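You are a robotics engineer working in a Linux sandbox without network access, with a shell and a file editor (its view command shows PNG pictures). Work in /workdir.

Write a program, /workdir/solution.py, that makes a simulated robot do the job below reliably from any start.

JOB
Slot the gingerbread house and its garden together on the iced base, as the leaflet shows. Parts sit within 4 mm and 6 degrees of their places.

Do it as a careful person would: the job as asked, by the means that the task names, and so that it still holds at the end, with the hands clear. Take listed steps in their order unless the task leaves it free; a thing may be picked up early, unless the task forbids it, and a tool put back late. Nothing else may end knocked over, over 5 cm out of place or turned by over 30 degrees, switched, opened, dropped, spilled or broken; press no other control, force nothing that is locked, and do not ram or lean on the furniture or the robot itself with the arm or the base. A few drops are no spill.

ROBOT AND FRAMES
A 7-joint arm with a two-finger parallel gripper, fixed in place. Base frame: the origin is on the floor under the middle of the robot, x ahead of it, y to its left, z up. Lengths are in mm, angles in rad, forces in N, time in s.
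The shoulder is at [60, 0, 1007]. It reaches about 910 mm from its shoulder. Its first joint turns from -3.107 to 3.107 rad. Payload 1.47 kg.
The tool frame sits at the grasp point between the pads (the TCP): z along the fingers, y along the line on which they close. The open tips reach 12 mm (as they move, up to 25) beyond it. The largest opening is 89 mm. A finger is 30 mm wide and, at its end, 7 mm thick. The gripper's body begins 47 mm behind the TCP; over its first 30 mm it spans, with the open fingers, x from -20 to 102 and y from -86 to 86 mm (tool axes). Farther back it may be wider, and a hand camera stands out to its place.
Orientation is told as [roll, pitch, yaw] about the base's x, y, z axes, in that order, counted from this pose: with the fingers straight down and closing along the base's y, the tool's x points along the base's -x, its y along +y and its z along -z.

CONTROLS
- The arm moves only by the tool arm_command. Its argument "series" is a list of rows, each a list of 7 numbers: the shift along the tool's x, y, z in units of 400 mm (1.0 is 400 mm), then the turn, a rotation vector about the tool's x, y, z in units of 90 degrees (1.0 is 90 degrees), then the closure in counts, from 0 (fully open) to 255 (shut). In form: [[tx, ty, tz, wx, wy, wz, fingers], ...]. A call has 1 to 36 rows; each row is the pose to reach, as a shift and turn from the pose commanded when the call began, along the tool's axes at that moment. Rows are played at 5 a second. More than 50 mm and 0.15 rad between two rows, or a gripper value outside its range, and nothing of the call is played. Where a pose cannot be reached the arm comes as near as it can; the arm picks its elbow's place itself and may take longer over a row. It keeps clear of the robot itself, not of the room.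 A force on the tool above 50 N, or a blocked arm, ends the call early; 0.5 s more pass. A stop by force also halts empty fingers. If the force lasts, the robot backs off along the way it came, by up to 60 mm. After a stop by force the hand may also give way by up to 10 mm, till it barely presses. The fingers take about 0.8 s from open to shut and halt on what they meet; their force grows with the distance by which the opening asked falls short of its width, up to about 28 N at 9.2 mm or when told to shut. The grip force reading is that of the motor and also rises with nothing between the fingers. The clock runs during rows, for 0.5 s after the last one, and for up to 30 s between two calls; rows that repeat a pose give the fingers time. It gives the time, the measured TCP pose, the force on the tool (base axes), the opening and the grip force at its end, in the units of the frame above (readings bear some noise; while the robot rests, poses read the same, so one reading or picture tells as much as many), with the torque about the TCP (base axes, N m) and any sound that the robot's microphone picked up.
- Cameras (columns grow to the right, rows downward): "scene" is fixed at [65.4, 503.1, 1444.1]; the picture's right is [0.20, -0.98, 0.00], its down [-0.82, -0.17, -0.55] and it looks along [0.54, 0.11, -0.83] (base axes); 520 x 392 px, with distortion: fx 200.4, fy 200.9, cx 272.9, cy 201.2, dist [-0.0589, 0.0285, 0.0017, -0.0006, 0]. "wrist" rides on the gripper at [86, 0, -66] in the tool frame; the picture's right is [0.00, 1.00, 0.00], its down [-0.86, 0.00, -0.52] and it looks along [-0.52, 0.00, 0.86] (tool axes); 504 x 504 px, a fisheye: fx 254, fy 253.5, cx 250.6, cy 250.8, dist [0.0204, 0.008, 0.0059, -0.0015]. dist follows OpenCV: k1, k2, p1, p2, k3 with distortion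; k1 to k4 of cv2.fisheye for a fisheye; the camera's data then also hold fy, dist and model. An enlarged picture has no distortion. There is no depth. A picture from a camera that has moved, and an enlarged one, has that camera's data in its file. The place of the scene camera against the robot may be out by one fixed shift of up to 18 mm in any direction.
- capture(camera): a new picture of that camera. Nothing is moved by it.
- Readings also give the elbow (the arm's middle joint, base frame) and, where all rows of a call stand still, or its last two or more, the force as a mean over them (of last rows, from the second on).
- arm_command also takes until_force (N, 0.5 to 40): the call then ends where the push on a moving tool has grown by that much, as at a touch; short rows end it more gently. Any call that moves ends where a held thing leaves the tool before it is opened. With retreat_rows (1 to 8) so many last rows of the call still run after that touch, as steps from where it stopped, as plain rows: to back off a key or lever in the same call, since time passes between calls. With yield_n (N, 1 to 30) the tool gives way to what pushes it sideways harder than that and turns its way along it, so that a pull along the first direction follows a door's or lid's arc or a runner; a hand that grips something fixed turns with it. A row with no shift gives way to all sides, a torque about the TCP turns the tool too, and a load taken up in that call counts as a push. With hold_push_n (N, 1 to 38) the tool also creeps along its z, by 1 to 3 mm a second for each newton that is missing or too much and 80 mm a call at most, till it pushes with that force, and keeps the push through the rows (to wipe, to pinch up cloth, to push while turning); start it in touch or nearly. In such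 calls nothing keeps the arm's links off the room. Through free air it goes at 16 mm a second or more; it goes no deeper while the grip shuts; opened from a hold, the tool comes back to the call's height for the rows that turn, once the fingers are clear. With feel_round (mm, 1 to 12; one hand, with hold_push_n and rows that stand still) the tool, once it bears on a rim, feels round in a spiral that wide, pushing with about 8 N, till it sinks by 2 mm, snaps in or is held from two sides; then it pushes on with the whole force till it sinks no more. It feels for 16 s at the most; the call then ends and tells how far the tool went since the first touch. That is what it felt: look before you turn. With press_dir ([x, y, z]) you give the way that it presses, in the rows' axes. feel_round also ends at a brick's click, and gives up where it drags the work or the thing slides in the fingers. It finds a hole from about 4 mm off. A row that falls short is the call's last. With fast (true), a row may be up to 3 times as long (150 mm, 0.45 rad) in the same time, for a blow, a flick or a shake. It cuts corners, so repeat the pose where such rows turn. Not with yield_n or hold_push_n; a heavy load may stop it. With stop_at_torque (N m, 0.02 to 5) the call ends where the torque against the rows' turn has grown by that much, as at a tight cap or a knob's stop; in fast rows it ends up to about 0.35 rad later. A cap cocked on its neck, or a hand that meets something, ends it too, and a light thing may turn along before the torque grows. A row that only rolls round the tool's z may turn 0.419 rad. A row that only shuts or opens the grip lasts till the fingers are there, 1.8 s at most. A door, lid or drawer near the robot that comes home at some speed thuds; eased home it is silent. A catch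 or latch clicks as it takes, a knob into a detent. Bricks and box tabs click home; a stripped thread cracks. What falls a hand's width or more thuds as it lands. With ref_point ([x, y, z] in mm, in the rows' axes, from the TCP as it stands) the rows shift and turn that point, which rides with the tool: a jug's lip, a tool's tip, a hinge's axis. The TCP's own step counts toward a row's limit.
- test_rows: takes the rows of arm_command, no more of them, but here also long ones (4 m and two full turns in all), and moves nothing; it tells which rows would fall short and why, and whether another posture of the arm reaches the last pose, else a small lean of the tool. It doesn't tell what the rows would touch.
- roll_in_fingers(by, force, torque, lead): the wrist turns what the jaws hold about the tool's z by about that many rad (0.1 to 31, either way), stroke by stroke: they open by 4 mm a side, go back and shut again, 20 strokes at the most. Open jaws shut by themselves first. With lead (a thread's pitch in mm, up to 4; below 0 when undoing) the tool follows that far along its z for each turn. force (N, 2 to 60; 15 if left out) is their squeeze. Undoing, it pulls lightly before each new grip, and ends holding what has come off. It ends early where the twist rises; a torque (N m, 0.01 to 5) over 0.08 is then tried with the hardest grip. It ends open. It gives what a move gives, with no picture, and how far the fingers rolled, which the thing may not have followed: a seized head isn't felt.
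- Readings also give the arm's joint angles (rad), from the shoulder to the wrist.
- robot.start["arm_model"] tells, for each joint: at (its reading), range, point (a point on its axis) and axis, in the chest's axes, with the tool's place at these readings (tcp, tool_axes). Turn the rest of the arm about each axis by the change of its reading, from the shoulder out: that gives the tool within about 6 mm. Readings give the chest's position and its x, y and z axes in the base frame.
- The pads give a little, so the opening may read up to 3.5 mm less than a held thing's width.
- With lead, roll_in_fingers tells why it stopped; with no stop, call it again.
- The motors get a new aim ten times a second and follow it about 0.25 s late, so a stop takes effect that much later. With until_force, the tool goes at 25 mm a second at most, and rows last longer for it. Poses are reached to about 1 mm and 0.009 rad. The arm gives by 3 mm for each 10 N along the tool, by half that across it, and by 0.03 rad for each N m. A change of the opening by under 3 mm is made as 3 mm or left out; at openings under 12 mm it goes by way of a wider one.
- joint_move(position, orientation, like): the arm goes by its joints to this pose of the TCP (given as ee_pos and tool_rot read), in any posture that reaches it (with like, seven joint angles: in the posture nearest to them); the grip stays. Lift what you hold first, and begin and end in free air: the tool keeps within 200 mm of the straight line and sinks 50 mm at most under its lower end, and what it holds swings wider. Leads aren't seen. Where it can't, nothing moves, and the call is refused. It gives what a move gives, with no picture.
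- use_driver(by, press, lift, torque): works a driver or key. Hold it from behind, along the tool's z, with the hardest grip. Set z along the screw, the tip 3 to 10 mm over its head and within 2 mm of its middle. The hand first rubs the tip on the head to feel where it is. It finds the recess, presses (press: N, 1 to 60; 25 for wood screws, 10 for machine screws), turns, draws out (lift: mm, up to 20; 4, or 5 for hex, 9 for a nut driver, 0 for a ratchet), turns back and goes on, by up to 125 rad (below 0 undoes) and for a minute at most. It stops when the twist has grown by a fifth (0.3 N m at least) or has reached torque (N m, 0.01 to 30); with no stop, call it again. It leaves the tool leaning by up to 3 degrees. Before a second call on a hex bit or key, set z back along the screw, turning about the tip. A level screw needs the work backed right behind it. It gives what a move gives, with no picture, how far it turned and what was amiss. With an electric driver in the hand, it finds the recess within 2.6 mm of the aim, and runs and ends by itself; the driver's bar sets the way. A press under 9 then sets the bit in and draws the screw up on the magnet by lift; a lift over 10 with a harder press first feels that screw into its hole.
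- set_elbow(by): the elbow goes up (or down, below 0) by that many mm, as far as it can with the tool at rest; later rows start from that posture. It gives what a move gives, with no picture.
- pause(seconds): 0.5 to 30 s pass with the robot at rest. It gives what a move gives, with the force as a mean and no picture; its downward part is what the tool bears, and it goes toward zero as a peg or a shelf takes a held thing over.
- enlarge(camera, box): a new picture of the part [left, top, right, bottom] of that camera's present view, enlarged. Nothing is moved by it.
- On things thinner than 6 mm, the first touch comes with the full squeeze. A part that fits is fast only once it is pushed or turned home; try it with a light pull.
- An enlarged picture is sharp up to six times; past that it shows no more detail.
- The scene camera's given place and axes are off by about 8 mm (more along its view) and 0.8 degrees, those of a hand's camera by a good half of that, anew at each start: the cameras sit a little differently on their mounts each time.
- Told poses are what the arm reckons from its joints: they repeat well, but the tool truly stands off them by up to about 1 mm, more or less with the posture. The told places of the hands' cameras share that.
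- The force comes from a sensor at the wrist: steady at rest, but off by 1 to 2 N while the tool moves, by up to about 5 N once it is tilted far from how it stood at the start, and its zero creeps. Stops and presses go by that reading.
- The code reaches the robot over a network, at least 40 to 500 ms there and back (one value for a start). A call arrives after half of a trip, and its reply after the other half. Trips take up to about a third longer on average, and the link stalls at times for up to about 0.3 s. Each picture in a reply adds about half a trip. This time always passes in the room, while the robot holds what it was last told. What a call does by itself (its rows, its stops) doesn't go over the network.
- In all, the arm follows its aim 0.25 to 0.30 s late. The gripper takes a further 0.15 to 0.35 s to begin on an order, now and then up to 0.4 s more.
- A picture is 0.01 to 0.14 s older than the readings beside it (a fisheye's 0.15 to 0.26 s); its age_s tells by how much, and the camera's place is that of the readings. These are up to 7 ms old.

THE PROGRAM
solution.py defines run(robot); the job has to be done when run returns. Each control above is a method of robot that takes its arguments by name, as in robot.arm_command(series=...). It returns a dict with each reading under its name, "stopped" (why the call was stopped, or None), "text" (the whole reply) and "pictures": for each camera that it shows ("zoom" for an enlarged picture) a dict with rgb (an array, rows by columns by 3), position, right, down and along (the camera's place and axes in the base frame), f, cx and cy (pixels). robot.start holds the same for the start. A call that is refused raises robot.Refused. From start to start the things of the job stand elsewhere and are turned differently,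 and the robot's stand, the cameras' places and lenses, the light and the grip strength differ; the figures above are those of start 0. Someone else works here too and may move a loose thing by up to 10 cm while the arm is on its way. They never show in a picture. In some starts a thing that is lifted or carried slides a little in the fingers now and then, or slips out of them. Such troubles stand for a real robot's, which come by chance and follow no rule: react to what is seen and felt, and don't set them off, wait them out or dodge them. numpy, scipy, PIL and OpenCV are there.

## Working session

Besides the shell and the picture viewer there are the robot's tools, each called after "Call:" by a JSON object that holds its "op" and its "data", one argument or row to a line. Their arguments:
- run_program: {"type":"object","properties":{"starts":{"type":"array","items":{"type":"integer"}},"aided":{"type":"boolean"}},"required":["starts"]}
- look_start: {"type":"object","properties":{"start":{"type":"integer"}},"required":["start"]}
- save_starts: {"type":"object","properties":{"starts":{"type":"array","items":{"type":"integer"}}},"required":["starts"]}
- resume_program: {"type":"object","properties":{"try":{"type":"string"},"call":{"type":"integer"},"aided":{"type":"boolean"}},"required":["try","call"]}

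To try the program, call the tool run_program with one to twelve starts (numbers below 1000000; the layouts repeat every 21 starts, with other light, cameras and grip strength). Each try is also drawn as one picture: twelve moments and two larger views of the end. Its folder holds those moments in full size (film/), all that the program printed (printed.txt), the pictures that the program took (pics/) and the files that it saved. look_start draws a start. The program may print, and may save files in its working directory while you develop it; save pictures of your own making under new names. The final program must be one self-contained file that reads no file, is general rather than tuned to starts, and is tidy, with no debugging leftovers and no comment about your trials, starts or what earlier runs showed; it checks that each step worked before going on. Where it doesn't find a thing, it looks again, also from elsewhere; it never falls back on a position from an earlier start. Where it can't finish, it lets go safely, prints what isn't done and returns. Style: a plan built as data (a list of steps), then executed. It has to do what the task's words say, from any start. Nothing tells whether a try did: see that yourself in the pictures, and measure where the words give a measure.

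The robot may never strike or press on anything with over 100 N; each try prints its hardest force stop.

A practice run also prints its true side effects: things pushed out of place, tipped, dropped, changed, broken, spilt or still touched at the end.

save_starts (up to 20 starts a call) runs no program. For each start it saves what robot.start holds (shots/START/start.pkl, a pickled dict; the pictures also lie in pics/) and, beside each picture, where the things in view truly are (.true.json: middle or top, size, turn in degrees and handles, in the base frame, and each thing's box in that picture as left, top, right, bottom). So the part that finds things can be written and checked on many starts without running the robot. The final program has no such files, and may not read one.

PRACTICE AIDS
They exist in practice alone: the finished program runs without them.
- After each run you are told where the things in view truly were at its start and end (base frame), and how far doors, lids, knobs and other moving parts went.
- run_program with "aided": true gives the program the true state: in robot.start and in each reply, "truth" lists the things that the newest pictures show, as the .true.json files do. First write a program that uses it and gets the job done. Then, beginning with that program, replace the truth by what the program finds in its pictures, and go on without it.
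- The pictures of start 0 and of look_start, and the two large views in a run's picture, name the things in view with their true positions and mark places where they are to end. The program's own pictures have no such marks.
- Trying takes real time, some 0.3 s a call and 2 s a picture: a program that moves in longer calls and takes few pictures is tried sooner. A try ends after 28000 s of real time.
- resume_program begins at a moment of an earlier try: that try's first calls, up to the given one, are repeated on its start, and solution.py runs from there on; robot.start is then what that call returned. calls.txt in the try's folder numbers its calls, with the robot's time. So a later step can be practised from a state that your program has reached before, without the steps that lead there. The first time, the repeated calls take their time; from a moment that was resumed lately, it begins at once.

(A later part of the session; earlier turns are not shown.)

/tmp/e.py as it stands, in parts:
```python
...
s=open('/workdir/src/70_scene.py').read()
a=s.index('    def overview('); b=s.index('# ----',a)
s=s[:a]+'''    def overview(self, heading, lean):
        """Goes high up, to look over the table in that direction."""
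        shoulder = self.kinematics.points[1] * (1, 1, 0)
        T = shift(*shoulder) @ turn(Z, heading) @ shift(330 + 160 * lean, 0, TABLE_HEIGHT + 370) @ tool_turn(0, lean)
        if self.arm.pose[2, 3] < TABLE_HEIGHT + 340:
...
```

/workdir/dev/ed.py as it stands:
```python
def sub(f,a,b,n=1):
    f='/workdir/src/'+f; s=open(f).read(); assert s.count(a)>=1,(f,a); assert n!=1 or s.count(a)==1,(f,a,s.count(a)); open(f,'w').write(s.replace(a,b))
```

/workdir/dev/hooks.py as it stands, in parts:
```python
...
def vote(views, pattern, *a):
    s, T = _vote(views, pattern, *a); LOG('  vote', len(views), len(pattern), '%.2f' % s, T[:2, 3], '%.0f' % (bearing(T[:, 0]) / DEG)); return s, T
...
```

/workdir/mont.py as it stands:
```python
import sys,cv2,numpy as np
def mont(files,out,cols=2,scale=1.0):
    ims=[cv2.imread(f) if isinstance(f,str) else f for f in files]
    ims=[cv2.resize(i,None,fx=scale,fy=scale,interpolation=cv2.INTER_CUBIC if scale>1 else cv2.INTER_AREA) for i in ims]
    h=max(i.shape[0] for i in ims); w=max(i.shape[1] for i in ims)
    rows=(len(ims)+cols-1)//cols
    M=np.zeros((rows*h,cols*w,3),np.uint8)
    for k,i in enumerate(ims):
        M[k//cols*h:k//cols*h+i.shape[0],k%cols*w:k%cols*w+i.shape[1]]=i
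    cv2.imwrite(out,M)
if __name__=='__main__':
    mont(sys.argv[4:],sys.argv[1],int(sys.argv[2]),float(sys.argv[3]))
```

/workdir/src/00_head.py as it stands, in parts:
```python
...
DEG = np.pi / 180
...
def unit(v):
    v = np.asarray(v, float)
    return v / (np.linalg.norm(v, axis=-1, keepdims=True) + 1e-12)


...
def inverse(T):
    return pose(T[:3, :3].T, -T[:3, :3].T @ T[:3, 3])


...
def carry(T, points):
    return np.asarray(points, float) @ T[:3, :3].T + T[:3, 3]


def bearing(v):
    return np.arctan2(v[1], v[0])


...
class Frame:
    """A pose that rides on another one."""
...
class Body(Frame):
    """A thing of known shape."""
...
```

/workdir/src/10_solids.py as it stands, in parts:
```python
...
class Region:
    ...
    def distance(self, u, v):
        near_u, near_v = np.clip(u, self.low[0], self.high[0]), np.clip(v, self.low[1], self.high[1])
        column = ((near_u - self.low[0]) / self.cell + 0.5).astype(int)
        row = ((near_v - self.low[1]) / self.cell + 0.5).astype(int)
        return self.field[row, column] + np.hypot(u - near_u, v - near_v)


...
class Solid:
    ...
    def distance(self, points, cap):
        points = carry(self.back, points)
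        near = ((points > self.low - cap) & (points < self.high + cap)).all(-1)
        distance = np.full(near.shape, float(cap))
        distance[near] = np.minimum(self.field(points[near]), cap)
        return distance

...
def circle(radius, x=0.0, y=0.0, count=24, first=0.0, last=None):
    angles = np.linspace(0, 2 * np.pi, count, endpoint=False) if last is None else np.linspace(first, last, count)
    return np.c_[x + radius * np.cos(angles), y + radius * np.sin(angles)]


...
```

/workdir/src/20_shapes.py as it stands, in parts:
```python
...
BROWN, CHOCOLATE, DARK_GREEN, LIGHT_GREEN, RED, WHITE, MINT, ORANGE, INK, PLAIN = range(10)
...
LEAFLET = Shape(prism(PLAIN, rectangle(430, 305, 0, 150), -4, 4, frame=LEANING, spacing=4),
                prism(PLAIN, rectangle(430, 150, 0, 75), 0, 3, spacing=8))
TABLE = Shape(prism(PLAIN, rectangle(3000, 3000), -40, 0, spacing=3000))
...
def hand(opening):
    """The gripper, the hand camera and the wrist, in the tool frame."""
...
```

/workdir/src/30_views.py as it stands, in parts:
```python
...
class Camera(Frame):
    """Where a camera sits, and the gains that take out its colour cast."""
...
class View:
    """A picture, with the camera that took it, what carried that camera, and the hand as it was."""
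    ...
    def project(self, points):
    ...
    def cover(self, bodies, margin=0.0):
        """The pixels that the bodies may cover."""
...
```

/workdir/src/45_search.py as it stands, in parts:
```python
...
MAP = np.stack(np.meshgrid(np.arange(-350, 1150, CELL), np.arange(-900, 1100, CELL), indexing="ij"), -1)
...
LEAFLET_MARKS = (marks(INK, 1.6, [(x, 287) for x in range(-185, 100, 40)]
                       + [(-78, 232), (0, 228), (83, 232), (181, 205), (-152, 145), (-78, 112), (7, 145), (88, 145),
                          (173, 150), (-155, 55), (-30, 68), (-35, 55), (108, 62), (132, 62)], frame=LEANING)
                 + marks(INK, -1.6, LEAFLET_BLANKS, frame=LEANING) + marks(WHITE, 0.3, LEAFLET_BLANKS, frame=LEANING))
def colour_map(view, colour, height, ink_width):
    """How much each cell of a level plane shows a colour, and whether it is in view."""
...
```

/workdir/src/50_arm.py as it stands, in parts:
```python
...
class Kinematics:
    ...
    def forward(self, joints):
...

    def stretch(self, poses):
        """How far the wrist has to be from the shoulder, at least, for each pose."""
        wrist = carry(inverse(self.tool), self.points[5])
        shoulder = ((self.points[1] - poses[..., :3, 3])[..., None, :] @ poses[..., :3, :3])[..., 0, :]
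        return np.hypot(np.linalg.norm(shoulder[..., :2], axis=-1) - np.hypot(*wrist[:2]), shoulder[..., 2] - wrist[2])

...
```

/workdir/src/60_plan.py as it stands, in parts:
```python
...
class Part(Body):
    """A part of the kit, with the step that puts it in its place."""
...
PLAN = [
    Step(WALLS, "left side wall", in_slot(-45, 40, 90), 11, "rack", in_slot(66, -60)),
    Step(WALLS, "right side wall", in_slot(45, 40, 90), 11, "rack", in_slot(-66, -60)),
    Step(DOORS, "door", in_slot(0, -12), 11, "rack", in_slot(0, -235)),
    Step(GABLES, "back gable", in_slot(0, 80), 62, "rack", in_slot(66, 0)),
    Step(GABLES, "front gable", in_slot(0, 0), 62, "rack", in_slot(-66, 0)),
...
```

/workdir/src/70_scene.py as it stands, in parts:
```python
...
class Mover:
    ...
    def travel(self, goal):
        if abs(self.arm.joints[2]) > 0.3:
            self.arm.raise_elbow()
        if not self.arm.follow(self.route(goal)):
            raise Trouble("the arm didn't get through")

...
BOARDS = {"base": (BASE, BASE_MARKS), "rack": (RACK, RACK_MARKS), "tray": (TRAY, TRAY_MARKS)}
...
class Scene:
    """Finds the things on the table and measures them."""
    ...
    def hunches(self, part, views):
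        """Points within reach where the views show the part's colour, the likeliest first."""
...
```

Call:
{"op": "run_program", "data": {
  "starts": [1,2,3,4,5,6,8,10],
  "aided": true
}}

```text
start 1: the program ran to its end; ended at 69 s after 32 calls; force stops 0; side effects: none; picture: runs/013_start1/film.png
truly, at the start (base frame, mm): iced house base middle [456.0, 467.0, 750.0], turned -39.0 degrees; gingerbread side wall middle [180.0, 752.0, 780.0], turned -38.0 degrees; gingerbread gable middle [216.0, 800.0, 803.0], turned -38.0 degrees; dark tree half middle [116.0, 725.0, 782.0], turned -38.0 degrees; light tree half middle [222.0, 644.0, 787.0], turned -38.0 degrees; gingerbread fence middle [106.0, 657.0, 767.0], turned -38.0 degrees; gingerbread roof panel middle [639.0, 290.0, 772.0], turned -43.0 degrees; candy cane middle [546.0, 221.0, 782.0], turned -43.0 degrees; gingerbread side wall middle [284.0, 672.0, 780.0], turned -38.0 degrees; gingerbread gable middle [321.0, 719.0, 803.0], turned -38.0 degrees; dark tree half middle [168.0, 685.0, 782.0], turned -38.0 degrees; light tree half middle [274.0, 603.0, 787.0], turned -38.0 degrees; gingerbread fence middle [211.0, 577.0, 767.0], turned -38.0 degrees; gingerbread roof panel middle [733.0, 203.0, 772.0], turned -43.0 degrees; candy cane middle [590.0, 181.0, 782.0], turned -43.0 degrees; chocolate door middle [125.0, 573.0, 773.0], turned -38.0 degrees
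truly, at the end (base frame, mm): iced house base middle [456.0, 467.0, 750.0], turned -39.0 degrees; gingerbread side wall middle [180.0, 752.0, 780.0], turned -38.0 degrees; gingerbread gable middle [216.0, 800.0, 803.0], turned -38.0 degrees; dark tree half middle [116.0, 725.0, 782.0], turned -38.0 degrees; light tree half middle [222.0, 644.0, 787.0], turned -38.0 degrees; gingerbread fence middle [106.0, 657.0, 767.0], turned -38.0 degrees; gingerbread roof panel middle [639.0, 290.0, 772.0], turned -43.0 degrees; candy cane middle [546.0, 221.0, 782.0], turned -43.0 degrees; gingerbread side wall middle [284.0, 672.0, 780.0], turned -38.0 degrees; gingerbread gable middle [321.0, 719.0, 803.0], turned -38.0 degrees; dark tree half middle [168.0, 685.0, 782.0], turned -38.0 degrees; light tree half middle [274.0, 603.0, 787.0], turned -38.0 degrees; gingerbread fence middle [211.0, 577.0, 767.0], turned -38.0 degrees; gingerbread roof panel middle [733.0, 203.0, 772.0], turned -43.0 degrees; candy cane middle [590.0, 181.0, 782.0], turned -43.0 degrees; chocolate door middle [125.0, 573.0, 773.0], turned -38.0 degrees
EXC KeyError('sugar snowman')

start 2: the program ran to its end; ended at 68 s after 32 calls; force stops 0; side effects: none; picture: runs/013_start2/film.png
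truly, at the start (base frame, mm): iced house base middle [410.0, 432.0, 750.0], turned 137.0 degrees; gingerbread side wall middle [157.0, 773.0, 780.0], turned -48.0 degrees; gingerbread gable middle [202.0, 814.0, 803.0], turned -48.0 degrees; dark tree half middle [90.0, 758.0, 782.0], turned -48.0 degrees; light tree half middle [180.0, 659.0, 787.0], turned -48.0 degrees; gingerbread fence middle [68.0, 693.0, 767.0], turned -48.0 degrees; gingerbread roof panel middle [605.0, 274.0, 772.0], turned -45.0 degrees; candy cane middle [510.0, 209.0, 782.0], turned -45.0 degrees; gingerbread side wall middle [246.0, 675.0, 780.0], turned -48.0 degrees; gingerbread gable middle [290.0, 716.0, 803.0], turned -48.0 degrees; dark tree half middle [134.0, 709.0, 782.0], turned -48.0 degrees; light tree half middle [224.0, 610.0, 787.0], turned -48.0 degrees; gingerbread fence middle [157.0, 595.0, 767.0], turned -48.0 degrees; gingerbread roof panel middle [696.0, 184.0, 772.0], turned -45.0 degrees; candy cane middle [552.0, 167.0, 782.0], turned -45.0 degrees; chocolate door middle [72.0, 607.0, 773.0], turned -48.0 degrees
truly, at the end (base frame, mm): iced house base middle [410.0, 432.0, 750.0], turned 137.0 degrees; gingerbread side wall middle [157.0, 773.0, 780.0], turned -48.0 degrees; gingerbread gable middle [202.0, 814.0, 803.0], turned -48.0 degrees; dark tree half middle [90.0, 758.0, 782.0], turned -48.0 degrees; light tree half middle [180.0, 659.0, 787.0], turned -48.0 degrees; gingerbread fence middle [68.0, 693.0, 767.0], turned -48.0 degrees; gingerbread roof panel middle [605.0, 274.0, 772.0], turned -45.0 degrees; candy cane middle [510.0, 209.0, 782.0], turned -45.0 degrees; gingerbread side wall middle [246.0, 675.0, 780.0], turned -48.0 degrees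; gingerbread gable middle [290.0, 716.0, 803.0], turned -48.0 degrees; dark tree half middle [134.0, 709.0, 782.0], turned -48.0 degrees; light tree half middle [224.0, 610.0, 787.0], turned -48.0 degrees; gingerbread fence middle [157.0, 595.0, 767.0], turned -48.0 degrees; gingerbread roof panel middle [696.0, 184.0, 772.0], turned -45.0 degrees; candy cane middle [552.0, 167.0, 782.0], turned -45.0 degrees; chocolate door middle [72.0, 607.0, 773.0], turned -48.0 degrees
EXC KeyError('sugar snowman')

start 3: the program ran to its end; ended at 65 s after 31 calls; force stops 0; side effects: none; picture: runs/013_start3/film.png
truly, at the start (base frame, mm): iced house base middle [429.0, 365.0, 750.0], turned -51.0 degrees; gingerbread side wall middle [227.0, 728.0, 780.0], turned -42.0 degrees; gingerbread gable middle [267.0, 773.0, 803.0], turned -42.0 degrees; dark tree half middle [162.0, 706.0, 782.0], turned -42.0 degrees; light tree half middle [261.0, 617.0, 787.0], turned -42.0 degrees; gingerbread fence middle [147.0, 639.0, 767.0], turned -42.0 degrees; gingerbread roof panel middle [668.0, 253.0, 772.0], turned -43.0 degrees; candy cane middle [575.0, 185.0, 782.0], turned -43.0 degrees; gingerbread side wall middle [325.0, 640.0, 780.0], turned -42.0 degrees; gingerbread gable middle [365.0, 684.0, 803.0], turned -42.0 degrees; dark tree half middle [211.0, 662.0, 782.0], turned -42.0 degrees; light tree half middle [310.0, 573.0, 787.0], turned -42.0 degrees; gingerbread fence middle [245.0, 551.0, 767.0], turned -42.0 degrees; gingerbread roof panel middle [762.0, 166.0, 772.0], turned -43.0 degrees; candy cane middle [619.0, 144.0, 782.0], turned -43.0 degrees; chocolate door middle [159.0, 554.0, 773.0], turned -42.0 degrees
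truly, at the end (base frame, mm): iced house base middle [429.0, 365.0, 750.0], turned -51.0 degrees; gingerbread side wall middle [227.0, 728.0, 780.0], turned -42.0 degrees; gingerbread gable middle [267.0, 773.0, 803.0], turned -42.0 degrees; dark tree half middle [162.0, 706.0, 782.0], turned -42.0 degrees; light tree half middle [261.0, 617.0, 787.0], turned -42.0 degrees; gingerbread fence middle [147.0, 639.0, 767.0], turned -42.0 degrees; gingerbread roof panel middle [668.0, 253.0, 772.0], turned -43.0 degrees; candy cane middle [575.0, 185.0, 782.0], turned -43.0 degrees; gingerbread side wall middle [325.0, 640.0, 780.0], turned -42.0 degrees; gingerbread gable middle [365.0, 684.0, 803.0], turned -42.0 degrees; dark tree half middle [211.0, 662.0, 782.0], turned -42.0 degrees; light tree half middle [310.0, 573.0, 787.0], turned -42.0 degrees; gingerbread fence middle [245.0, 551.0, 767.0], turned -42.0 degrees; gingerbread roof panel middle [762.0, 166.0, 772.0], turned -43.0 degrees; candy cane middle [619.0, 144.0, 782.0], turned -43.0 degrees; chocolate door middle [159.0, 554.0, 773.0], turned -42.0 degrees
EXC KeyError('sugar snowman')

start 4: the program ran to its end; ended at 68 s after 34 calls; force stops 0; side effects: none; picture: runs/013_start4/film.png
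truly, at the start (base frame, mm): iced house base middle [526.0, 57.0, 750.0], turned -92.0 degrees; gingerbread side wall middle [665.0, 431.0, 780.0], turned -92.0 degrees; gingerbread gable middle [725.0, 430.0, 803.0], turned -92.0 degrees; dark tree half middle [606.0, 467.0, 782.0], turned -92.0 degrees; light tree half middle [603.0, 333.0, 787.0], turned -92.0 degrees; gingerbread fence middle [545.0, 434.0, 767.0], turned -92.0 degrees; gingerbread roof panel middle [588.0, -176.0, 772.0], turned -90.0 degrees; candy cane middle [475.0, -154.0, 782.0], turned -90.0 degrees; gingerbread side wall middle [662.0, 299.0, 780.0], turned -92.0 degrees; gingerbread gable middle [722.0, 298.0, 803.0], turned -92.0 degrees; dark tree half middle [605.0, 401.0, 782.0], turned -92.0 degrees; light tree half middle [601.0, 267.0, 787.0], turned -92.0 degrees; gingerbread fence middle [542.0, 303.0, 767.0], turned -92.0 degrees; gingerbread roof panel middle [588.0, -304.0, 772.0], turned -90.0 degrees; candy cane middle [475.0, -214.0, 782.0], turned -90.0 degrees; chocolate door middle [489.0, 370.0, 773.0], turned -92.0 degrees
truly, at the end (base frame, mm): iced house base middle [526.0, 57.0, 750.0], turned -92.0 degrees; gingerbread side wall middle [665.0, 431.0, 780.0], turned -92.0 degrees; gingerbread gable middle [725.0, 430.0, 803.0], turned -92.0 degrees; dark tree half middle [606.0, 467.0, 782.0], turned -92.0 degrees; light tree half middle [603.0, 333.0, 787.0], turned -92.0 degrees; gingerbread fence middle [545.0, 434.0, 767.0], turned -92.0 degrees; gingerbread roof panel middle [588.0, -176.0, 772.0], turned -90.0 degrees; candy cane middle [475.0, -154.0, 782.0], turned -90.0 degrees; gingerbread side wall middle [662.0, 299.0, 780.0], turned -92.0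 degrees; gingerbread gable middle [722.0, 298.0, 803.0], turned -92.0 degrees; dark tree half middle [605.0, 401.0, 782.0], turned -92.0 degrees; light tree half middle [601.0, 267.0, 787.0], turned -92.0 degrees; gingerbread fence middle [542.0, 303.0, 767.0], turned -92.0 degrees; gingerbread roof panel middle [588.0, -304.0, 772.0], turned -90.0 degrees; candy cane middle [475.0, -214.0, 782.0], turned -90.0 degrees; sugar snowman middle [578.0, -405.0, 769.0], turned 58.0 degrees
EXC KeyError('sugar snowman')

start 5: the program ran to its end; ended at 63 s after 30 calls; force stops 0; side effects: none; picture: runs/013_start5/film.png
truly, at the start (base frame, mm): iced house base middle [510.0, 115.0, 750.0], turned -90.0 degrees; gingerbread side wall middle [594.0, 493.0, 780.0], turned -100.0 degrees; gingerbread gable middle [653.0, 482.0, 803.0], turned -100.0 degrees; dark tree half middle [542.0, 538.0, 782.0], turned -101.0 degrees; light tree half middle [517.0, 406.0, 787.0], turned -100.0 degrees; gingerbread fence middle [476.0, 515.0, 767.0], turned -100.0 degrees; gingerbread roof panel middle [520.0, -117.0, 772.0], turned -89.0 degrees; candy cane middle [406.0, -98.0, 782.0], turned -89.0 degrees; gingerbread side wall middle [570.0, 364.0, 780.0], turned -100.0 degrees; gingerbread gable middle [629.0, 353.0, 803.0], turned -100.0 degrees; dark tree half middle [530.0, 473.0, 782.0], turned -100.0 degrees; light tree half middle [505.0, 341.0, 787.0], turned -100.0 degrees; gingerbread fence middle [452.0, 385.0, 767.0], turned -100.0 degrees; gingerbread roof panel middle [523.0, -245.0, 772.0], turned -89.0 degrees; candy cane middle [408.0, -158.0, 782.0], turned -89.0 degrees; chocolate door middle [410.0, 460.0, 773.0], turned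 -100.0 degrees
truly, at the end (base frame, mm): iced house base middle [510.0, 115.0, 750.0], turned -90.0 degrees; gingerbread side wall middle [594.0, 493.0, 780.0], turned -100.0 degrees; gingerbread gable middle [653.0, 482.0, 803.0], turned -100.0 degrees; dark tree half middle [542.0, 538.0, 782.0], turned -101.0 degrees; light tree half middle [517.0, 406.0, 787.0], turned -100.0 degrees; gingerbread fence middle [476.0, 515.0, 767.0], turned -100.0 degrees; gingerbread roof panel middle [520.0, -117.0, 772.0], turned -89.0 degrees; candy cane middle [406.0, -98.0, 782.0], turned -89.0 degrees; gingerbread side wall middle [570.0, 364.0, 780.0], turned -100.0 degrees; gingerbread gable middle [629.0, 353.0, 803.0], turned -100.0 degrees; dark tree half middle [530.0, 473.0, 782.0], turned -100.0 degrees; light tree half middle [505.0, 341.0, 787.0], turned -100.0 degrees; gingerbread fence middle [452.0, 385.0, 767.0], turned -100.0 degrees; gingerbread roof panel middle [523.0, -245.0, 772.0], turned -89.0 degrees; candy cane middle [408.0, -158.0, 782.0], turned -89.0 degrees; chocolate door middle [410.0, 460.0, 773.0], turned -100.0 degrees
EXC KeyError('sugar snowman')

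start 6: the program ran to its end; ended at 63 s after 31 calls; force stops 0; side effects: none; picture: runs/013_start6/film.png
truly, at the start (base frame, mm): iced house base middle [473.0, 120.0, 750.0], turned 180.0 degrees; gingerbread side wall middle [635.0, 463.0, 780.0], turned -93.0 degrees; gingerbread gable middle [695.0, 460.0, 803.0], turned -93.0 degrees; dark tree half middle [577.0, 500.0, 782.0], turned -93.0 degrees; light tree half middle [570.0, 366.0, 787.0], turned -93.0 degrees; gingerbread fence middle [515.0, 469.0, 767.0], turned -93.0 degrees; gingerbread roof panel middle [519.0, -117.0, 772.0], turned -94.0 degrees; candy cane middle [408.0, -87.0, 782.0], turned -94.0 degrees; gingerbread side wall middle [628.0, 331.0, 780.0], turned -93.0 degrees; gingerbread gable middle [688.0, 328.0, 803.0], turned -93.0 degrees; dark tree half middle [574.0, 434.0, 782.0], turned -93.0 degrees; light tree half middle [566.0, 300.0, 787.0], turned -93.0 degrees; gingerbread fence middle [508.0, 338.0, 767.0], turned -93.0 degrees; gingerbread roof panel middle [510.0, -245.0, 772.0], turned -94.0 degrees; candy cane middle [404.0, -147.0, 782.0], turned -94.0 degrees; chocolate door middle [457.0, 407.0, 773.0], turned -93.0 degrees
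truly, at the end (base frame, mm): iced house base middle [473.0, 120.0, 750.0], turned 180.0 degrees; gingerbread side wall middle [635.0, 463.0, 780.0], turned -93.0 degrees; gingerbread gable middle [695.0, 460.0, 803.0], turned -93.0 degrees; dark tree half middle [577.0, 500.0, 782.0], turned -93.0 degrees; light tree half middle [570.0, 366.0, 787.0], turned -93.0 degrees; gingerbread fence middle [515.0, 469.0, 767.0], turned -93.0 degrees; gingerbread roof panel middle [519.0, -117.0, 772.0], turned -94.0 degrees; candy cane middle [408.0, -87.0, 782.0], turned -94.0 degrees; gingerbread side wall middle [628.0, 331.0, 780.0], turned -93.0 degrees; gingerbread gable middle [688.0, 328.0, 803.0], turned -93.0 degrees; dark tree half middle [574.0, 434.0, 782.0], turned -93.0 degrees; light tree half middle [566.0, 300.0, 787.0], turned -93.0 degrees; gingerbread fence middle [508.0, 338.0, 767.0], turned -93.0 degrees; gingerbread roof panel middle [510.0, -245.0, 772.0], turned -94.0 degrees; candy cane middle [404.0, -147.0, 782.0], turned -94.0 degrees; chocolate door middle [457.0, 407.0, 773.0], turned -93.0 degrees
EXC KeyError('sugar snowman')

start 8: the program ran to its end; ended at 69 s after 35 calls; force stops 0; side effects: none; picture: runs/013_start8/film.png
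truly, at the start (base frame, mm): iced house base middle [530.0, 199.0, 750.0], turned -53.0 degrees; gingerbread side wall middle [385.0, 606.0, 780.0], turned -57.0 degrees; gingerbread gable middle [435.0, 639.0, 803.0], turned -57.0 degrees; dark tree half middle [316.0, 602.0, 782.0], turned -57.0 degrees; light tree half middle [389.0, 489.0, 787.0], turned -57.0 degrees; gingerbread fence middle [284.0, 540.0, 767.0], turned -57.0 degrees; gingerbread roof panel middle [752.0, 79.0, 772.0], turned -45.0 degrees; candy cane middle [657.0, 15.0, 782.0], turned -45.0 degrees; gingerbread side wall middle [457.0, 495.0, 780.0], turned -57.0 degrees; gingerbread gable middle [507.0, 528.0, 803.0], turned -57.0 degrees; dark tree half middle [352.0, 546.0, 782.0], turned -57.0 degrees; light tree half middle [425.0, 434.0, 787.0], turned -57.0 degrees; gingerbread fence middle [356.0, 430.0, 767.0], turned -57.0 degrees; gingerbread roof panel middle [843.0, -11.0, 772.0], turned -45.0 degrees; candy cane middle [699.0, -28.0, 782.0], turned -45.0 degrees; chocolate door middle [274.0, 455.0, 773.0], turned -57.0 degrees
truly, at the end (base frame, mm): iced house base middle [530.0, 199.0, 750.0], turned -53.0 degrees; gingerbread side wall middle [385.0, 606.0, 780.0], turned -57.0 degrees; gingerbread gable middle [435.0, 639.0, 803.0], turned -57.0 degrees; dark tree half middle [316.0, 602.0, 782.0], turned -57.0 degrees; light tree half middle [389.0, 489.0, 787.0], turned -57.0 degrees; gingerbread fence middle [284.0, 540.0, 767.0], turned -57.0 degrees; gingerbread roof panel middle [752.0, 79.0, 772.0], turned -45.0 degrees; candy cane middle [657.0, 15.0, 782.0], turned -45.0 degrees; gingerbread side wall middle [457.0, 495.0, 780.0], turned -57.0 degrees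; gingerbread gable middle [507.0, 528.0, 803.0], turned -57.0 degrees; dark tree half middle [352.0, 546.0, 782.0], turned -57.0 degrees; light tree half middle [425.0, 434.0, 787.0], turned -57.0 degrees; gingerbread fence middle [356.0, 430.0, 767.0], turned -57.0 degrees; gingerbread roof panel middle [843.0, -11.0, 772.0], turned -45.0 degrees; candy cane middle [699.0, -28.0, 782.0], turned -45.0 degrees; chocolate door middle [274.0, 455.0, 773.0], turned -57.0 degrees
EXC KeyError('sugar snowman')

start 10: the program ran to its end; ended at 70 s after 33 calls; force stops 0; side effects: none; picture: runs/013_start10/film.png
truly, at the start (base frame, mm): iced house base middle [448.0, 327.0, 750.0], turned -45.0 degrees; gingerbread side wall middle [199.0, 680.0, 780.0], turned -22.0 degrees; gingerbread gable middle [222.0, 736.0, 803.0], turned -22.0 degrees; dark tree half middle [146.0, 637.0, 782.0], turned -22.0 degrees; light tree half middle [270.0, 587.0, 787.0], turned -22.0 degrees; gingerbread fence middle [155.0, 568.0, 767.0], turned -22.0 degrees; gingerbread roof panel middle [652.0, 189.0, 772.0], turned -43.0 degrees; candy cane middle [559.0, 121.0, 782.0], turned -43.0 degrees; gingerbread side wall middle [322.0, 631.0, 780.0], turned -22.0 degrees; gingerbread gable middle [344.0, 687.0, 803.0], turned -22.0 degrees; dark tree half middle [207.0, 612.0, 782.0], turned -22.0 degrees; light tree half middle [331.0, 563.0, 787.0], turned -22.0 degrees; gingerbread fence middle [278.0, 519.0, 767.0], turned -22.0 degrees; gingerbread roof panel middle [746.0, 102.0, 772.0], turned -43.0 degrees; candy cane middle [603.0, 80.0, 782.0], turned -43.0 degrees; chocolate door middle [196.0, 493.0, 773.0], turned -22.0 degrees
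truly, at the end (base frame, mm): iced house base middle [448.0, 327.0, 750.0], turned -45.0 degrees; gingerbread side wall middle [199.0, 680.0, 780.0], turned -22.0 degrees; gingerbread gable middle [222.0, 736.0, 803.0], turned -22.0 degrees; dark tree half middle [146.0, 637.0, 782.0], turned -22.0 degrees; light tree half middle [270.0, 587.0, 787.0], turned -22.0 degrees; gingerbread fence middle [155.0, 568.0, 767.0], turned -22.0 degrees; gingerbread roof panel middle [652.0, 189.0, 772.0], turned -43.0 degrees; candy cane middle [559.0, 121.0, 782.0], turned -43.0 degrees; gingerbread side wall middle [322.0, 631.0, 780.0], turned -22.0 degrees; gingerbread gable middle [344.0, 687.0, 803.0], turned -22.0 degrees; dark tree half middle [207.0, 612.0, 782.0], turned -22.0 degrees; light tree half middle [331.0, 563.0, 787.0], turned -22.0 degrees; gingerbread fence middle [278.0, 519.0, 767.0], turned -22.0 degrees; gingerbread roof panel middle [746.0, 102.0, 772.0], turned -43.0 degrees; candy cane middle [603.0, 80.0, 782.0], turned -43.0 degrees; chocolate door middle [196.0, 493.0, 773.0], turned -22.0 degrees
EXC KeyError('sugar snowman')
```

```bash
cd /workdir; grep -h "vote [34] 48" runs/013*/dev.log; grep -h "jump\|elbow\|SHORT\|TROUBLE\|STOP" runs/013_start{1,4}/dev.log | cut -c1-160; grep -h "fit002\|fit005" -A2 runs/013*/dev.log | grep "fit00\|Camera" | cut -c1-110
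cat > dev/t9.py <<'E'
exec(open('/workdir/dev/S.py').read())
def load(i,r='013'):
    o=pickle.load(open(f'/workdir/runs/{r}_start{i}/out.pkl','rb')); cams={}
    for n,(l,g) in o['cams'].items(): cams[n]=Camera(l); cams[n].gains=g
    V=lambda d:View(d['pic'],cams[d['cam']],Frame(d['carrier']),Body('h',hand(d['w'])[d['cam']=='scene'],d['hand']))
    boards={n:Body(n,BOARDS[n][0],T) for n,T in o['boards'].items()}
    parts=[Part(s,s.stock,boards[s.board]) for s in PLAN if s.board]
    return o,[V(d) for d in o['wide']],boards,parts,V
if __name__=='__main__':
    ims=[]
    for i in (1,2,3,4,5,6,8,10):
        o,views,boards,parts,V=load(i); s,T=vote(views[:4],LEAFLET_MARKS,740,100,6); print(i,'%.2f'%s,T[:2,3],bearing(T[:,0])/DEG)
        im=views[0].picture['rgb'][...,::-1].copy()
        for (c,w,p) in LEAFLET_MARKS: cv2.circle(im,tuple(views[0].project(carry(T,p)).round().astype(int).tolist()),2,(255,0,255) if w>0 else (255,255,0),-1)
        ims.append(im[:330])
    mont(ims,'v/a.png',4,.95)
E
python3 dev/t9.py
```

```text
  15.2   vote 4 48 1.05 [746. 472.] -33
  16.7   vote 4 48 1.07 [754. 360.] -48
  15.5   vote 4 48 1.00 [674. 436.] -51
  17.4   vote 4 48 1.02 [710. 440.] -39
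  16.0   vote 4 48 1.02 [ 766. -108.] -87
  12.2   vote 4 48 1.00 [726. -96.] -111
  16.0   vote 4 48 1.05 [798. -44.] -90
  12.6   vote 4 48 1.01 [854. 316.] -57
  11.1   jump True [ 1.52 -0.61  0.03  2.33  0.02  0.98 -0.02]
  13.2   jump True [ 0.84 -0.61  0.02  2.33  0.01  0.98 -0.01]
  15.2   jump True [ 0.16 -0.61  0.    2.33  0.    0.98  0.  ]
  27.7   elbow [ 0.53  0.39  0.49  1.45 -0.18  1.36  0.77] [ 0.53  0.39  0.49  1.45 -0.18  1.36  0.77] 1.8s
  44.2   elbow [ 0.45  0.54  0.74  1.67 -0.89  1.1  -1.77] [ 0.51  0.51  0.66  1.68 -0.85  1.08 -1.79] 1.4s
  51.2   elbow [ 0.88  0.85  0.35  0.97 -0.56  1.69 -0.3 ] [ 0.88  0.85  0.35  0.97 -0.56  1.69 -0.3 ] 2.7s
  56.9   elbow [ 1.08  0.67  0.51  1.06 -0.31  1.48  0.15] [ 1.2   0.64  0.29  1.06 -0.18  1.46  0.09] 2.4s
  11.8   jump True [ 0.83 -0.61  0.02  2.33  0.01  0.98 -0.01]
  14.2   jump True [ 0.16 -0.61  0.    2.33  0.    0.98  0.  ]
  16.0   jump True [-0.54 -0.61 -0.    2.33  0.01  0.98 -0.01]
  27.5   elbow [-0.32 -0.16  0.47  2.06  0.07  1.22  0.61] [-0.32 -0.16  0.47  2.06  0.07  1.22  0.61] 1.5s
  32.9   elbow [-0.31  0.53  0.32  1.55  0.19  1.37  2.24] [-0.31  0.53  0.32  1.55  0.19  1.37  2.24] 1.1s
  44.0   elbow [-0.42 -0.02  0.76  2.27 -0.56  0.82 -1.86] [-0.42 -0.02  0.76  2.27 -0.56  0.82 -1.86] 1.0s
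  50.2   elbow [-0.57 -0.01  0.31  2.37  0.61  0.83 -2.04] [-0.57 -0.01  0.31  2.37  0.61  0.83 -2.04] 2.4s
  56.7   elbow [ 0.21  0.59  0.53  1.19 -0.29  1.44 -0.51] [ 0.4   0.55  0.22  1.19 -0.11  1.42 -0.6 ] 2.1s
  48.5   fit002 1.4s base 5496/0.96
  48.5         Camera [ 0.69 -0.81 -5.55 -0.18  0.26  0.16] 
  62.8   fit005 3.6s base 3057/0.98 rack 332/0.68 left_side_wall 136/0.99 right_side_wall 172/0.99 door 54/0.7
  62.8         Camera [-0.04  7.66 11.71  0.69 -0.24 -0.43] 
  48.6   fit002 1.4s base 5150/0.93
  48.6         Camera [ 1.14  1.4  -0.53  0.05 -0.21  0.81] 
  63.9   fit005 3.4s base 2810/0.99 rack 256/0.59 left_side_wall 113/0.79 right_side_wall 165/0.95 door 44/0.6
  63.9         Camera [ 8.76  5.48  5.19  0.41 -0.57  0.45] 
  48.9   fit002 1.5s base 5577/0.96
  48.9         Camera [-1.41 -0.49  0.37 -0.04 -0.35  0.74] 
  62.0   fit005 3.4s base 2984/0.93 rack 385/0.81 left_side_wall 165/0.99 right_side_wall 165/0.99 door 57/0.8
  62.0         Camera [ 3.42 -4.72 -4.44 -0.43 -0.1  -0.32] 
  45.6   fit002 1.4s base 5480/0.95
  45.6         Camera [-2.3  -3.08 -5.6  -0.26  0.2   0.14] 
  58.7   fit005 3.0s base 1925/0.85 rack 320/0.67 left_side_wall 128/0.99 right_side_wall 125/0.99 door 62/0.8
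  58.7         Camera [ 0.72  7.47  1.53  0.57 -0.07 -0.1 ] 
  47.8   fit002 1.4s base 5229/0.94
  47.8         Camera [ 2.64  5.51 -4.5   0.39 -0.23  0.15] 
  62.8   fit005 3.7s base 3846/0.95 rack 182/0.43 left_side_wall 190/0.93 right_side_wall 146/0.97 door 41/0.6
  62.8         Camera [ 5.83 -5.72 17.19 -0.07  0.03  1.16] 
  43.3   fit002 1.4s base 5485/0.94
  43.3         Camera [-4.1   1.64 -3.89  0.04  0.05 -0.02] 
  57.0   fit005 3.0s base 2428/1.00 rack 325/0.88 left_side_wall 337/0.99 right_side_wall 227/0.99 door 47/0.6
  57.0         Camera [  0.76 -20.87  16.44  -0.94  -0.38  -0.38] 
  46.5   fit002 1.5s base 5178/0.88
  46.5         Camera [-0.28  0.5   3.31 -0.63  0.36 -0.35] 
  57.4   fit005 3.3s base 2236/1.00 rack 155/0.55 door 40/0.63 left_dark_tree_half 76/0.63 right_dark_tree_hal
  57.4         Camera [-5.29  5.88 13.3   0.28  0.56 -0.37] 
  43.0   fit002 1.4s base 4997/0.88
  43.0         Camera [-0.87  0.19  2.17 -0.35 -0.41  0.26] 
  62.9   fit005 0.8s tray 346/0.97 left_roof_panel 377/0.94 right_roof_panel 367/0.90 chimney 73/0.49 left_can
1 1.06 [750. 468.] -33.0
2 1.03 [674. 432.] -50.99999999999999
3 1.03 [714. 440.] -39.00000000000003
4 1.04 [ 766. -112.] -87.0
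5 1.02 [726. -96.] -111.00000000000004
6 1.05 [786. -40.] -90.00000000000001
8 1.03 [842. 312.] -57.00000000000002
10 1.08 [754. 352.] -48.000000000000036
```

View /workdir/v/a.png

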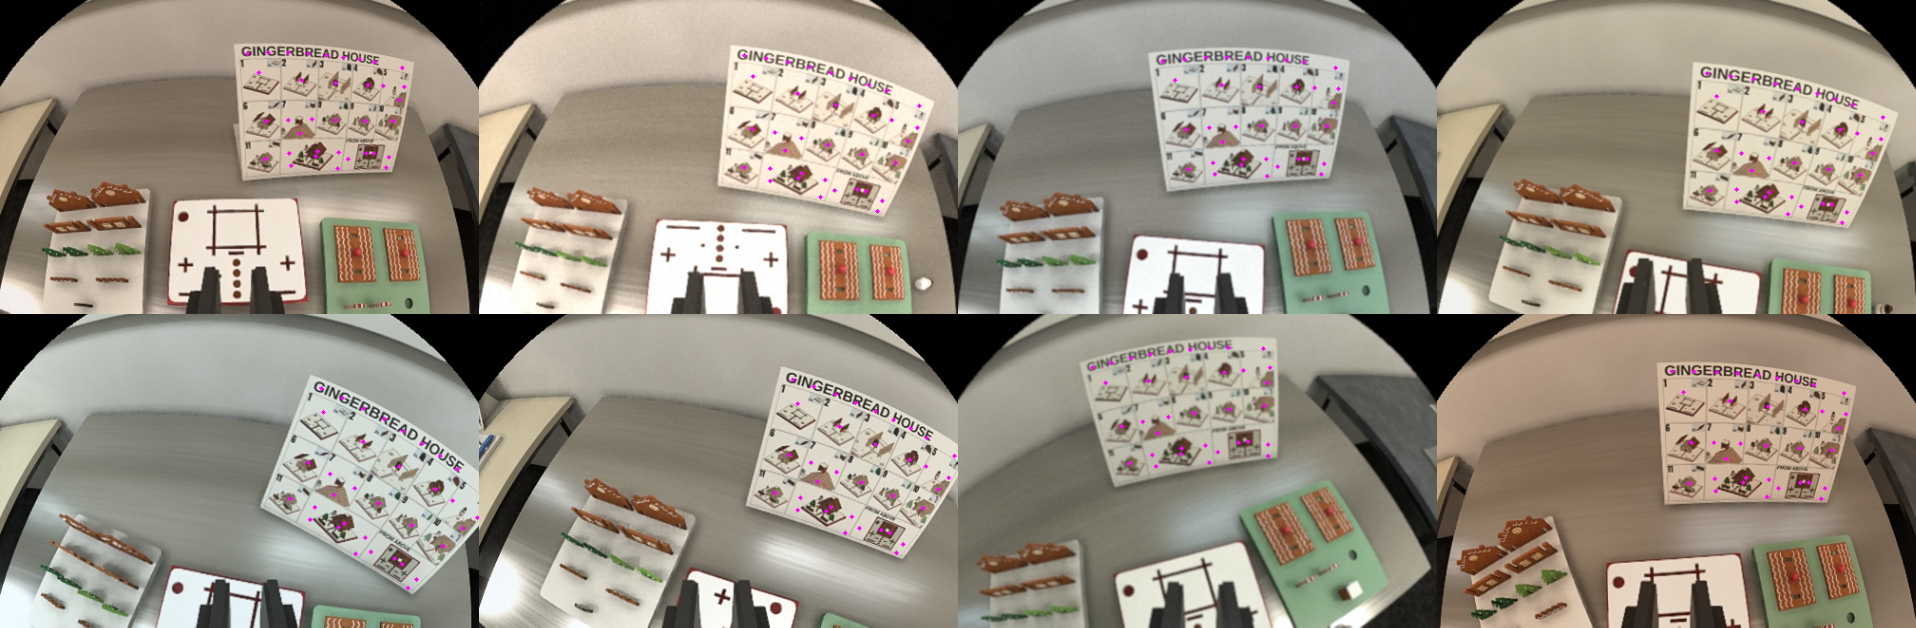

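```bash
cd /workdir && cat > /tmp/e.py <<'E'
exec(open('/workdir/dev/ed.py').read())
sub('70_scene.py','abs(self.arm.joints[2]) > 0.3:','self.kinematics.swivel(self.arm.joints) > 0.35:')
sub('50_arm.py','''    def stretch(self''','''    def swivel(self, joints):
        """How far the elbow is swung away from its highest place."""
        shoulder, elbow, wrist = self.forward(joints[None])[2][0, 1::2]
        upright, arm = (unit(np.cross(wrist - shoulder, v)) for v in (Z, elbow - shoulder))
        return np.arccos(np.clip(upright @ arm, -1, 1))

    def stretch(self''')
E
python3 /tmp/e.py
cat > /tmp/t.py <<'E'
__name__='x'; exec(open('/workdir/dev/t9.py').read())
class O: pass
ims=[]
for i in (1,2,3,4,5,6,8,10):
    o,views,boards,parts,V=load(i); s,T=vote(views[:4],LEAFLET_MARKS,740,100,6)
    S=O(); S.table=Body('t',TABLE,o['table']); S.bodies=list(boards.values())+parts+[Body('l',LEAFLET,T)]; S.mover=O(); S.mover.kinematics=O(); S.mover.kinematics.points=np.array([[60,0,0]]*2)
    H=Scene.hunches(S,Part(PLAN[5],np.eye(4)),views[:4]); print(i,np.round(H)[:,:2].tolist() if H else H)
    v=views[3]; im=v.picture['rgb'][...,::-1].copy(); m=v.cover(S.bodies,5); im[m>0]//=2
    for k,p in enumerate(H): u=tuple(v.project(p).round().astype(int).tolist()); cv2.circle(im,u,16,(255,0,255),1); cv2.putText(im,str(k),(u[0]+16,u[1]),0,.6,(0,255,255),2)
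    ims.append(im[:330])
mont(ims,'v/a.png',4,.95)
E
python3 /tmp/t.py
```

```text
1 [[388.0, 340.0], [304.0, 288.0], [240.0, 486.0]]
2 [[320.0, 584.0], [98.0, 404.0], [-342.0, 854.0], [437.0, 265.0], [204.0, 317.0], [259.0, 530.0], [12.0, 606.0], [42.0, 570.0]]
3 [[560.0, -1.0], [-342.0, 854.0], [145.0, 362.0], [279.0, 463.0], [229.0, 292.0], [111.0, 525.0], [398.0, 105.0], [544.0, 286.0], [70.0, 914.0]]
4 [[579.0, -418.0], [590.0, 207.0], [484.0, 225.0], [410.0, -68.0]]
5 [[554.0, -383.0], [579.0, 266.0], [471.0, 288.0], [546.0, -312.0]]
6 [[548.0, -376.0], [585.0, 247.0], [540.0, 246.0], [458.0, 234.0], [542.0, -328.0], [422.0, 264.0]]
8 [[414.0, 332.0], [592.0, -102.0], [154.0, 864.0], [219.0, 794.0], [294.0, 872.0], [481.0, 375.0], [704.0, 184.0], [414.0, 18.0], [574.0, 60.0]]
10 [[362.0, 461.0], [288.0, 408.0], [610.0, 276.0], [-342.0, 798.0], [72.0, 378.0], [478.0, 171.0], [408.0, 181.0], [534.0, -46.0]]
```

View /workdir/v/a.png

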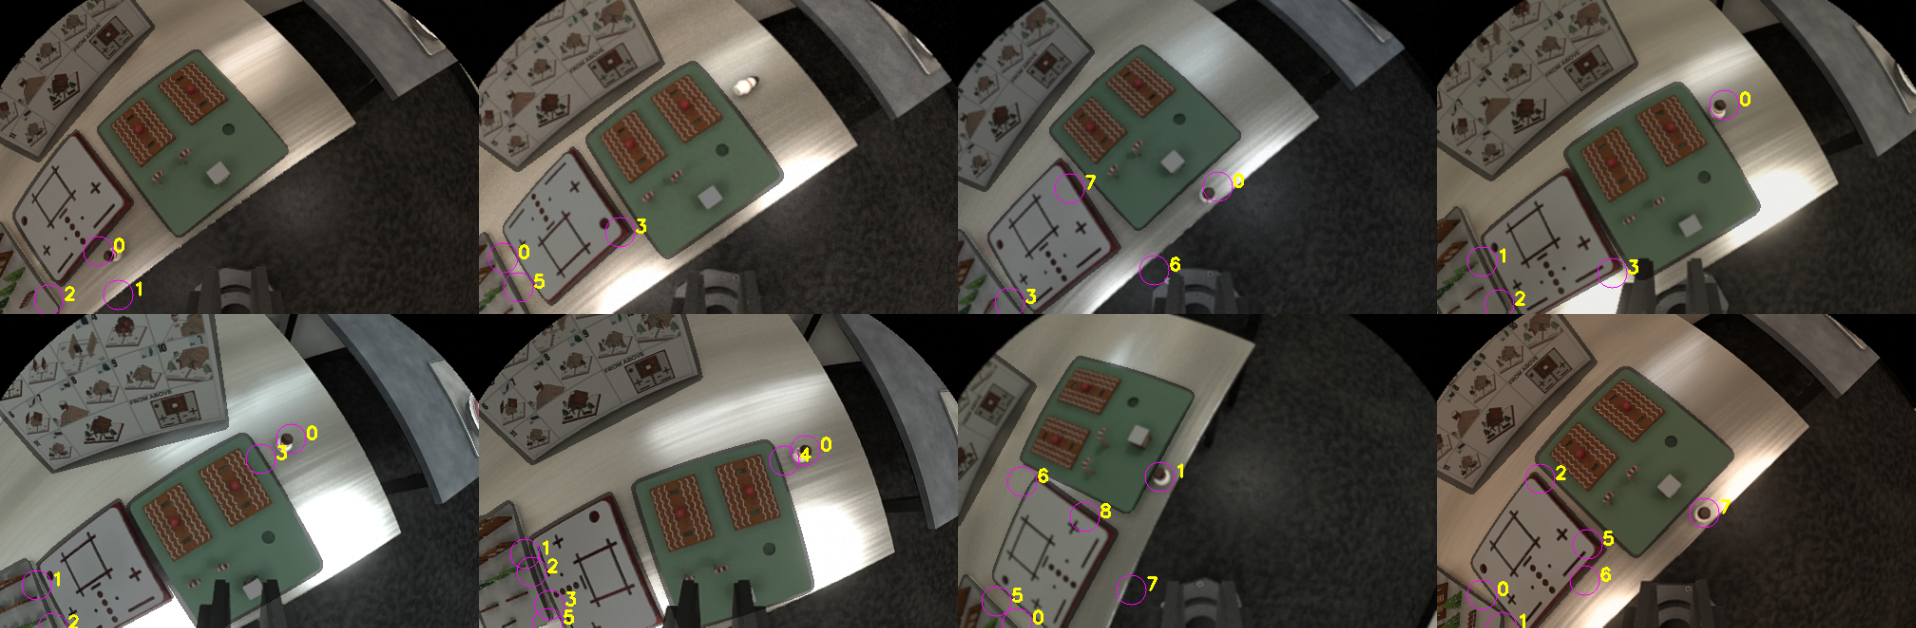

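```bash
cd /workdir && cat > /tmp/t.py <<'E'
__name__='x'; exec(open('/workdir/dev/t9.py').read())
from scipy.ndimage import maximum_filter
truth={1:(380,322),2:(765,70),3:(552,3),4:(578,-405),5:(548,-372),6:(545,-365),8:(590,-100),10:(534,-46)}
ims=[]
for i in (1,2,3,4,5,6,8,10):
    o,views,boards,parts,V=load(i); s,T=vote(views[:4],LEAFLET_MARKS,740,100,6); tz=o['table'][2,3]
    known=list(boards.values())+[Body('l',LEAFLET,T)]
    P=np.concatenate([MAP,np.full(MAP.shape[:2]+(1,),tz+10)],-1)
    ok=np.min([b.shape.distance(carry(inverse(b.pose),P),9) for b in known],0)>8
    r=np.hypot(MAP[...,0]-60,MAP[...,1]); ok&=(r>250)&(r<950)
    sc=[]
    for h in (12,50):
        M=np.array([colour_map(v,INK,tz+h,50) for v in views[:4]])
        S=np.array([cv2.GaussianBlur(m,None,.8)-cv2.GaussianBlur(m,None,4) for m in M[:,0]])
        W=np.array([cv2.erode(m,np.ones((5,5))) for m in M[:,1]])
        sc.append((S*W).sum(0)/(W.sum(0)+.7))
    s=np.max(sc,0)*ok; pk=np.argwhere((s==maximum_filter(s,15))&(s>0.05)); pk=pk[np.argsort(-s[tuple(pk.T)])][:6]
    print(i,truth[i],[(*MAP[tuple(p)].astype(int).tolist(),round(float(s[tuple(p)]),2)) for p in pk])
E
python3 /tmp/t.py
```

```text
1 (380, 322) [(382, 308, 0.36), (738, 660, 0.25), (114, 836, 0.24), (314, 780, 0.23), (430, 324, 0.22), (330, 408, 0.22)]
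2 (765, 70) [(734, 668, 0.26), (650, 504, 0.26), (-342, 860, 0.25), (698, 476, 0.25), (758, 364, 0.25), (798, 356, 0.24)]
3 (552, 3) [(542, 20, 0.39), (-342, 860, 0.26), (178, 796, 0.23), (706, 644, 0.2), (134, 752, 0.19), (410, 108, 0.18)]
4 (578, -405) [(578, -400, 0.5), (938, 20, 0.31), (598, -96, 0.26), (922, -60, 0.22), (682, 512, 0.21), (438, 700, 0.21)]
5 (548, -372) [(554, -364, 0.45), (582, -36, 0.28), (910, -88, 0.24), (410, -40, 0.23), (894, -240, 0.22), (990, 44, 0.22)]
6 (545, -365) [(550, -368, 0.46), (550, -416, 0.29), (386, -8, 0.29), (998, -140, 0.28), (966, 4, 0.26), (970, 100, 0.26)]
8 (590, -100) [(294, 844, 0.29), (158, 856, 0.29), (294, 884, 0.28), (586, -88, 0.28), (230, 780, 0.28), (150, 896, 0.26)]
10 (534, -46) [(-350, 812, 0.34), (534, -48, 0.27), (862, 504, 0.23), (766, 632, 0.23), (138, 740, 0.22), (322, 412, 0.22)]
```

```bash
cd /workdir && cat > /tmp/t.py <<'E'
__name__='x'; exec(open('/workdir/dev/t9.py').read())
truth={2:(765,70),3:(542,20),8:(586,-88),10:(534,-48)}
ims=[]
for i in truth:
    o,views,boards,parts,V=load(i)
    for v in views:
        u=v.project(np.array([*truth[i],765.])); 
        im=cv2.getRectSubPix(np.uint8(np.clip(v.pixels[...,::-1]*220,0,255)),(70,70),tuple(np.clip(u,-100,700).tolist())); ims.append(cv2.resize(im,None,fx=3.4,fy=3.4,interpolation=cv2.INTER_CUBIC))
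mont(ims,'v/a.png',5,1)
E
python3 /tmp/t.py
```

```text
(no output)
```

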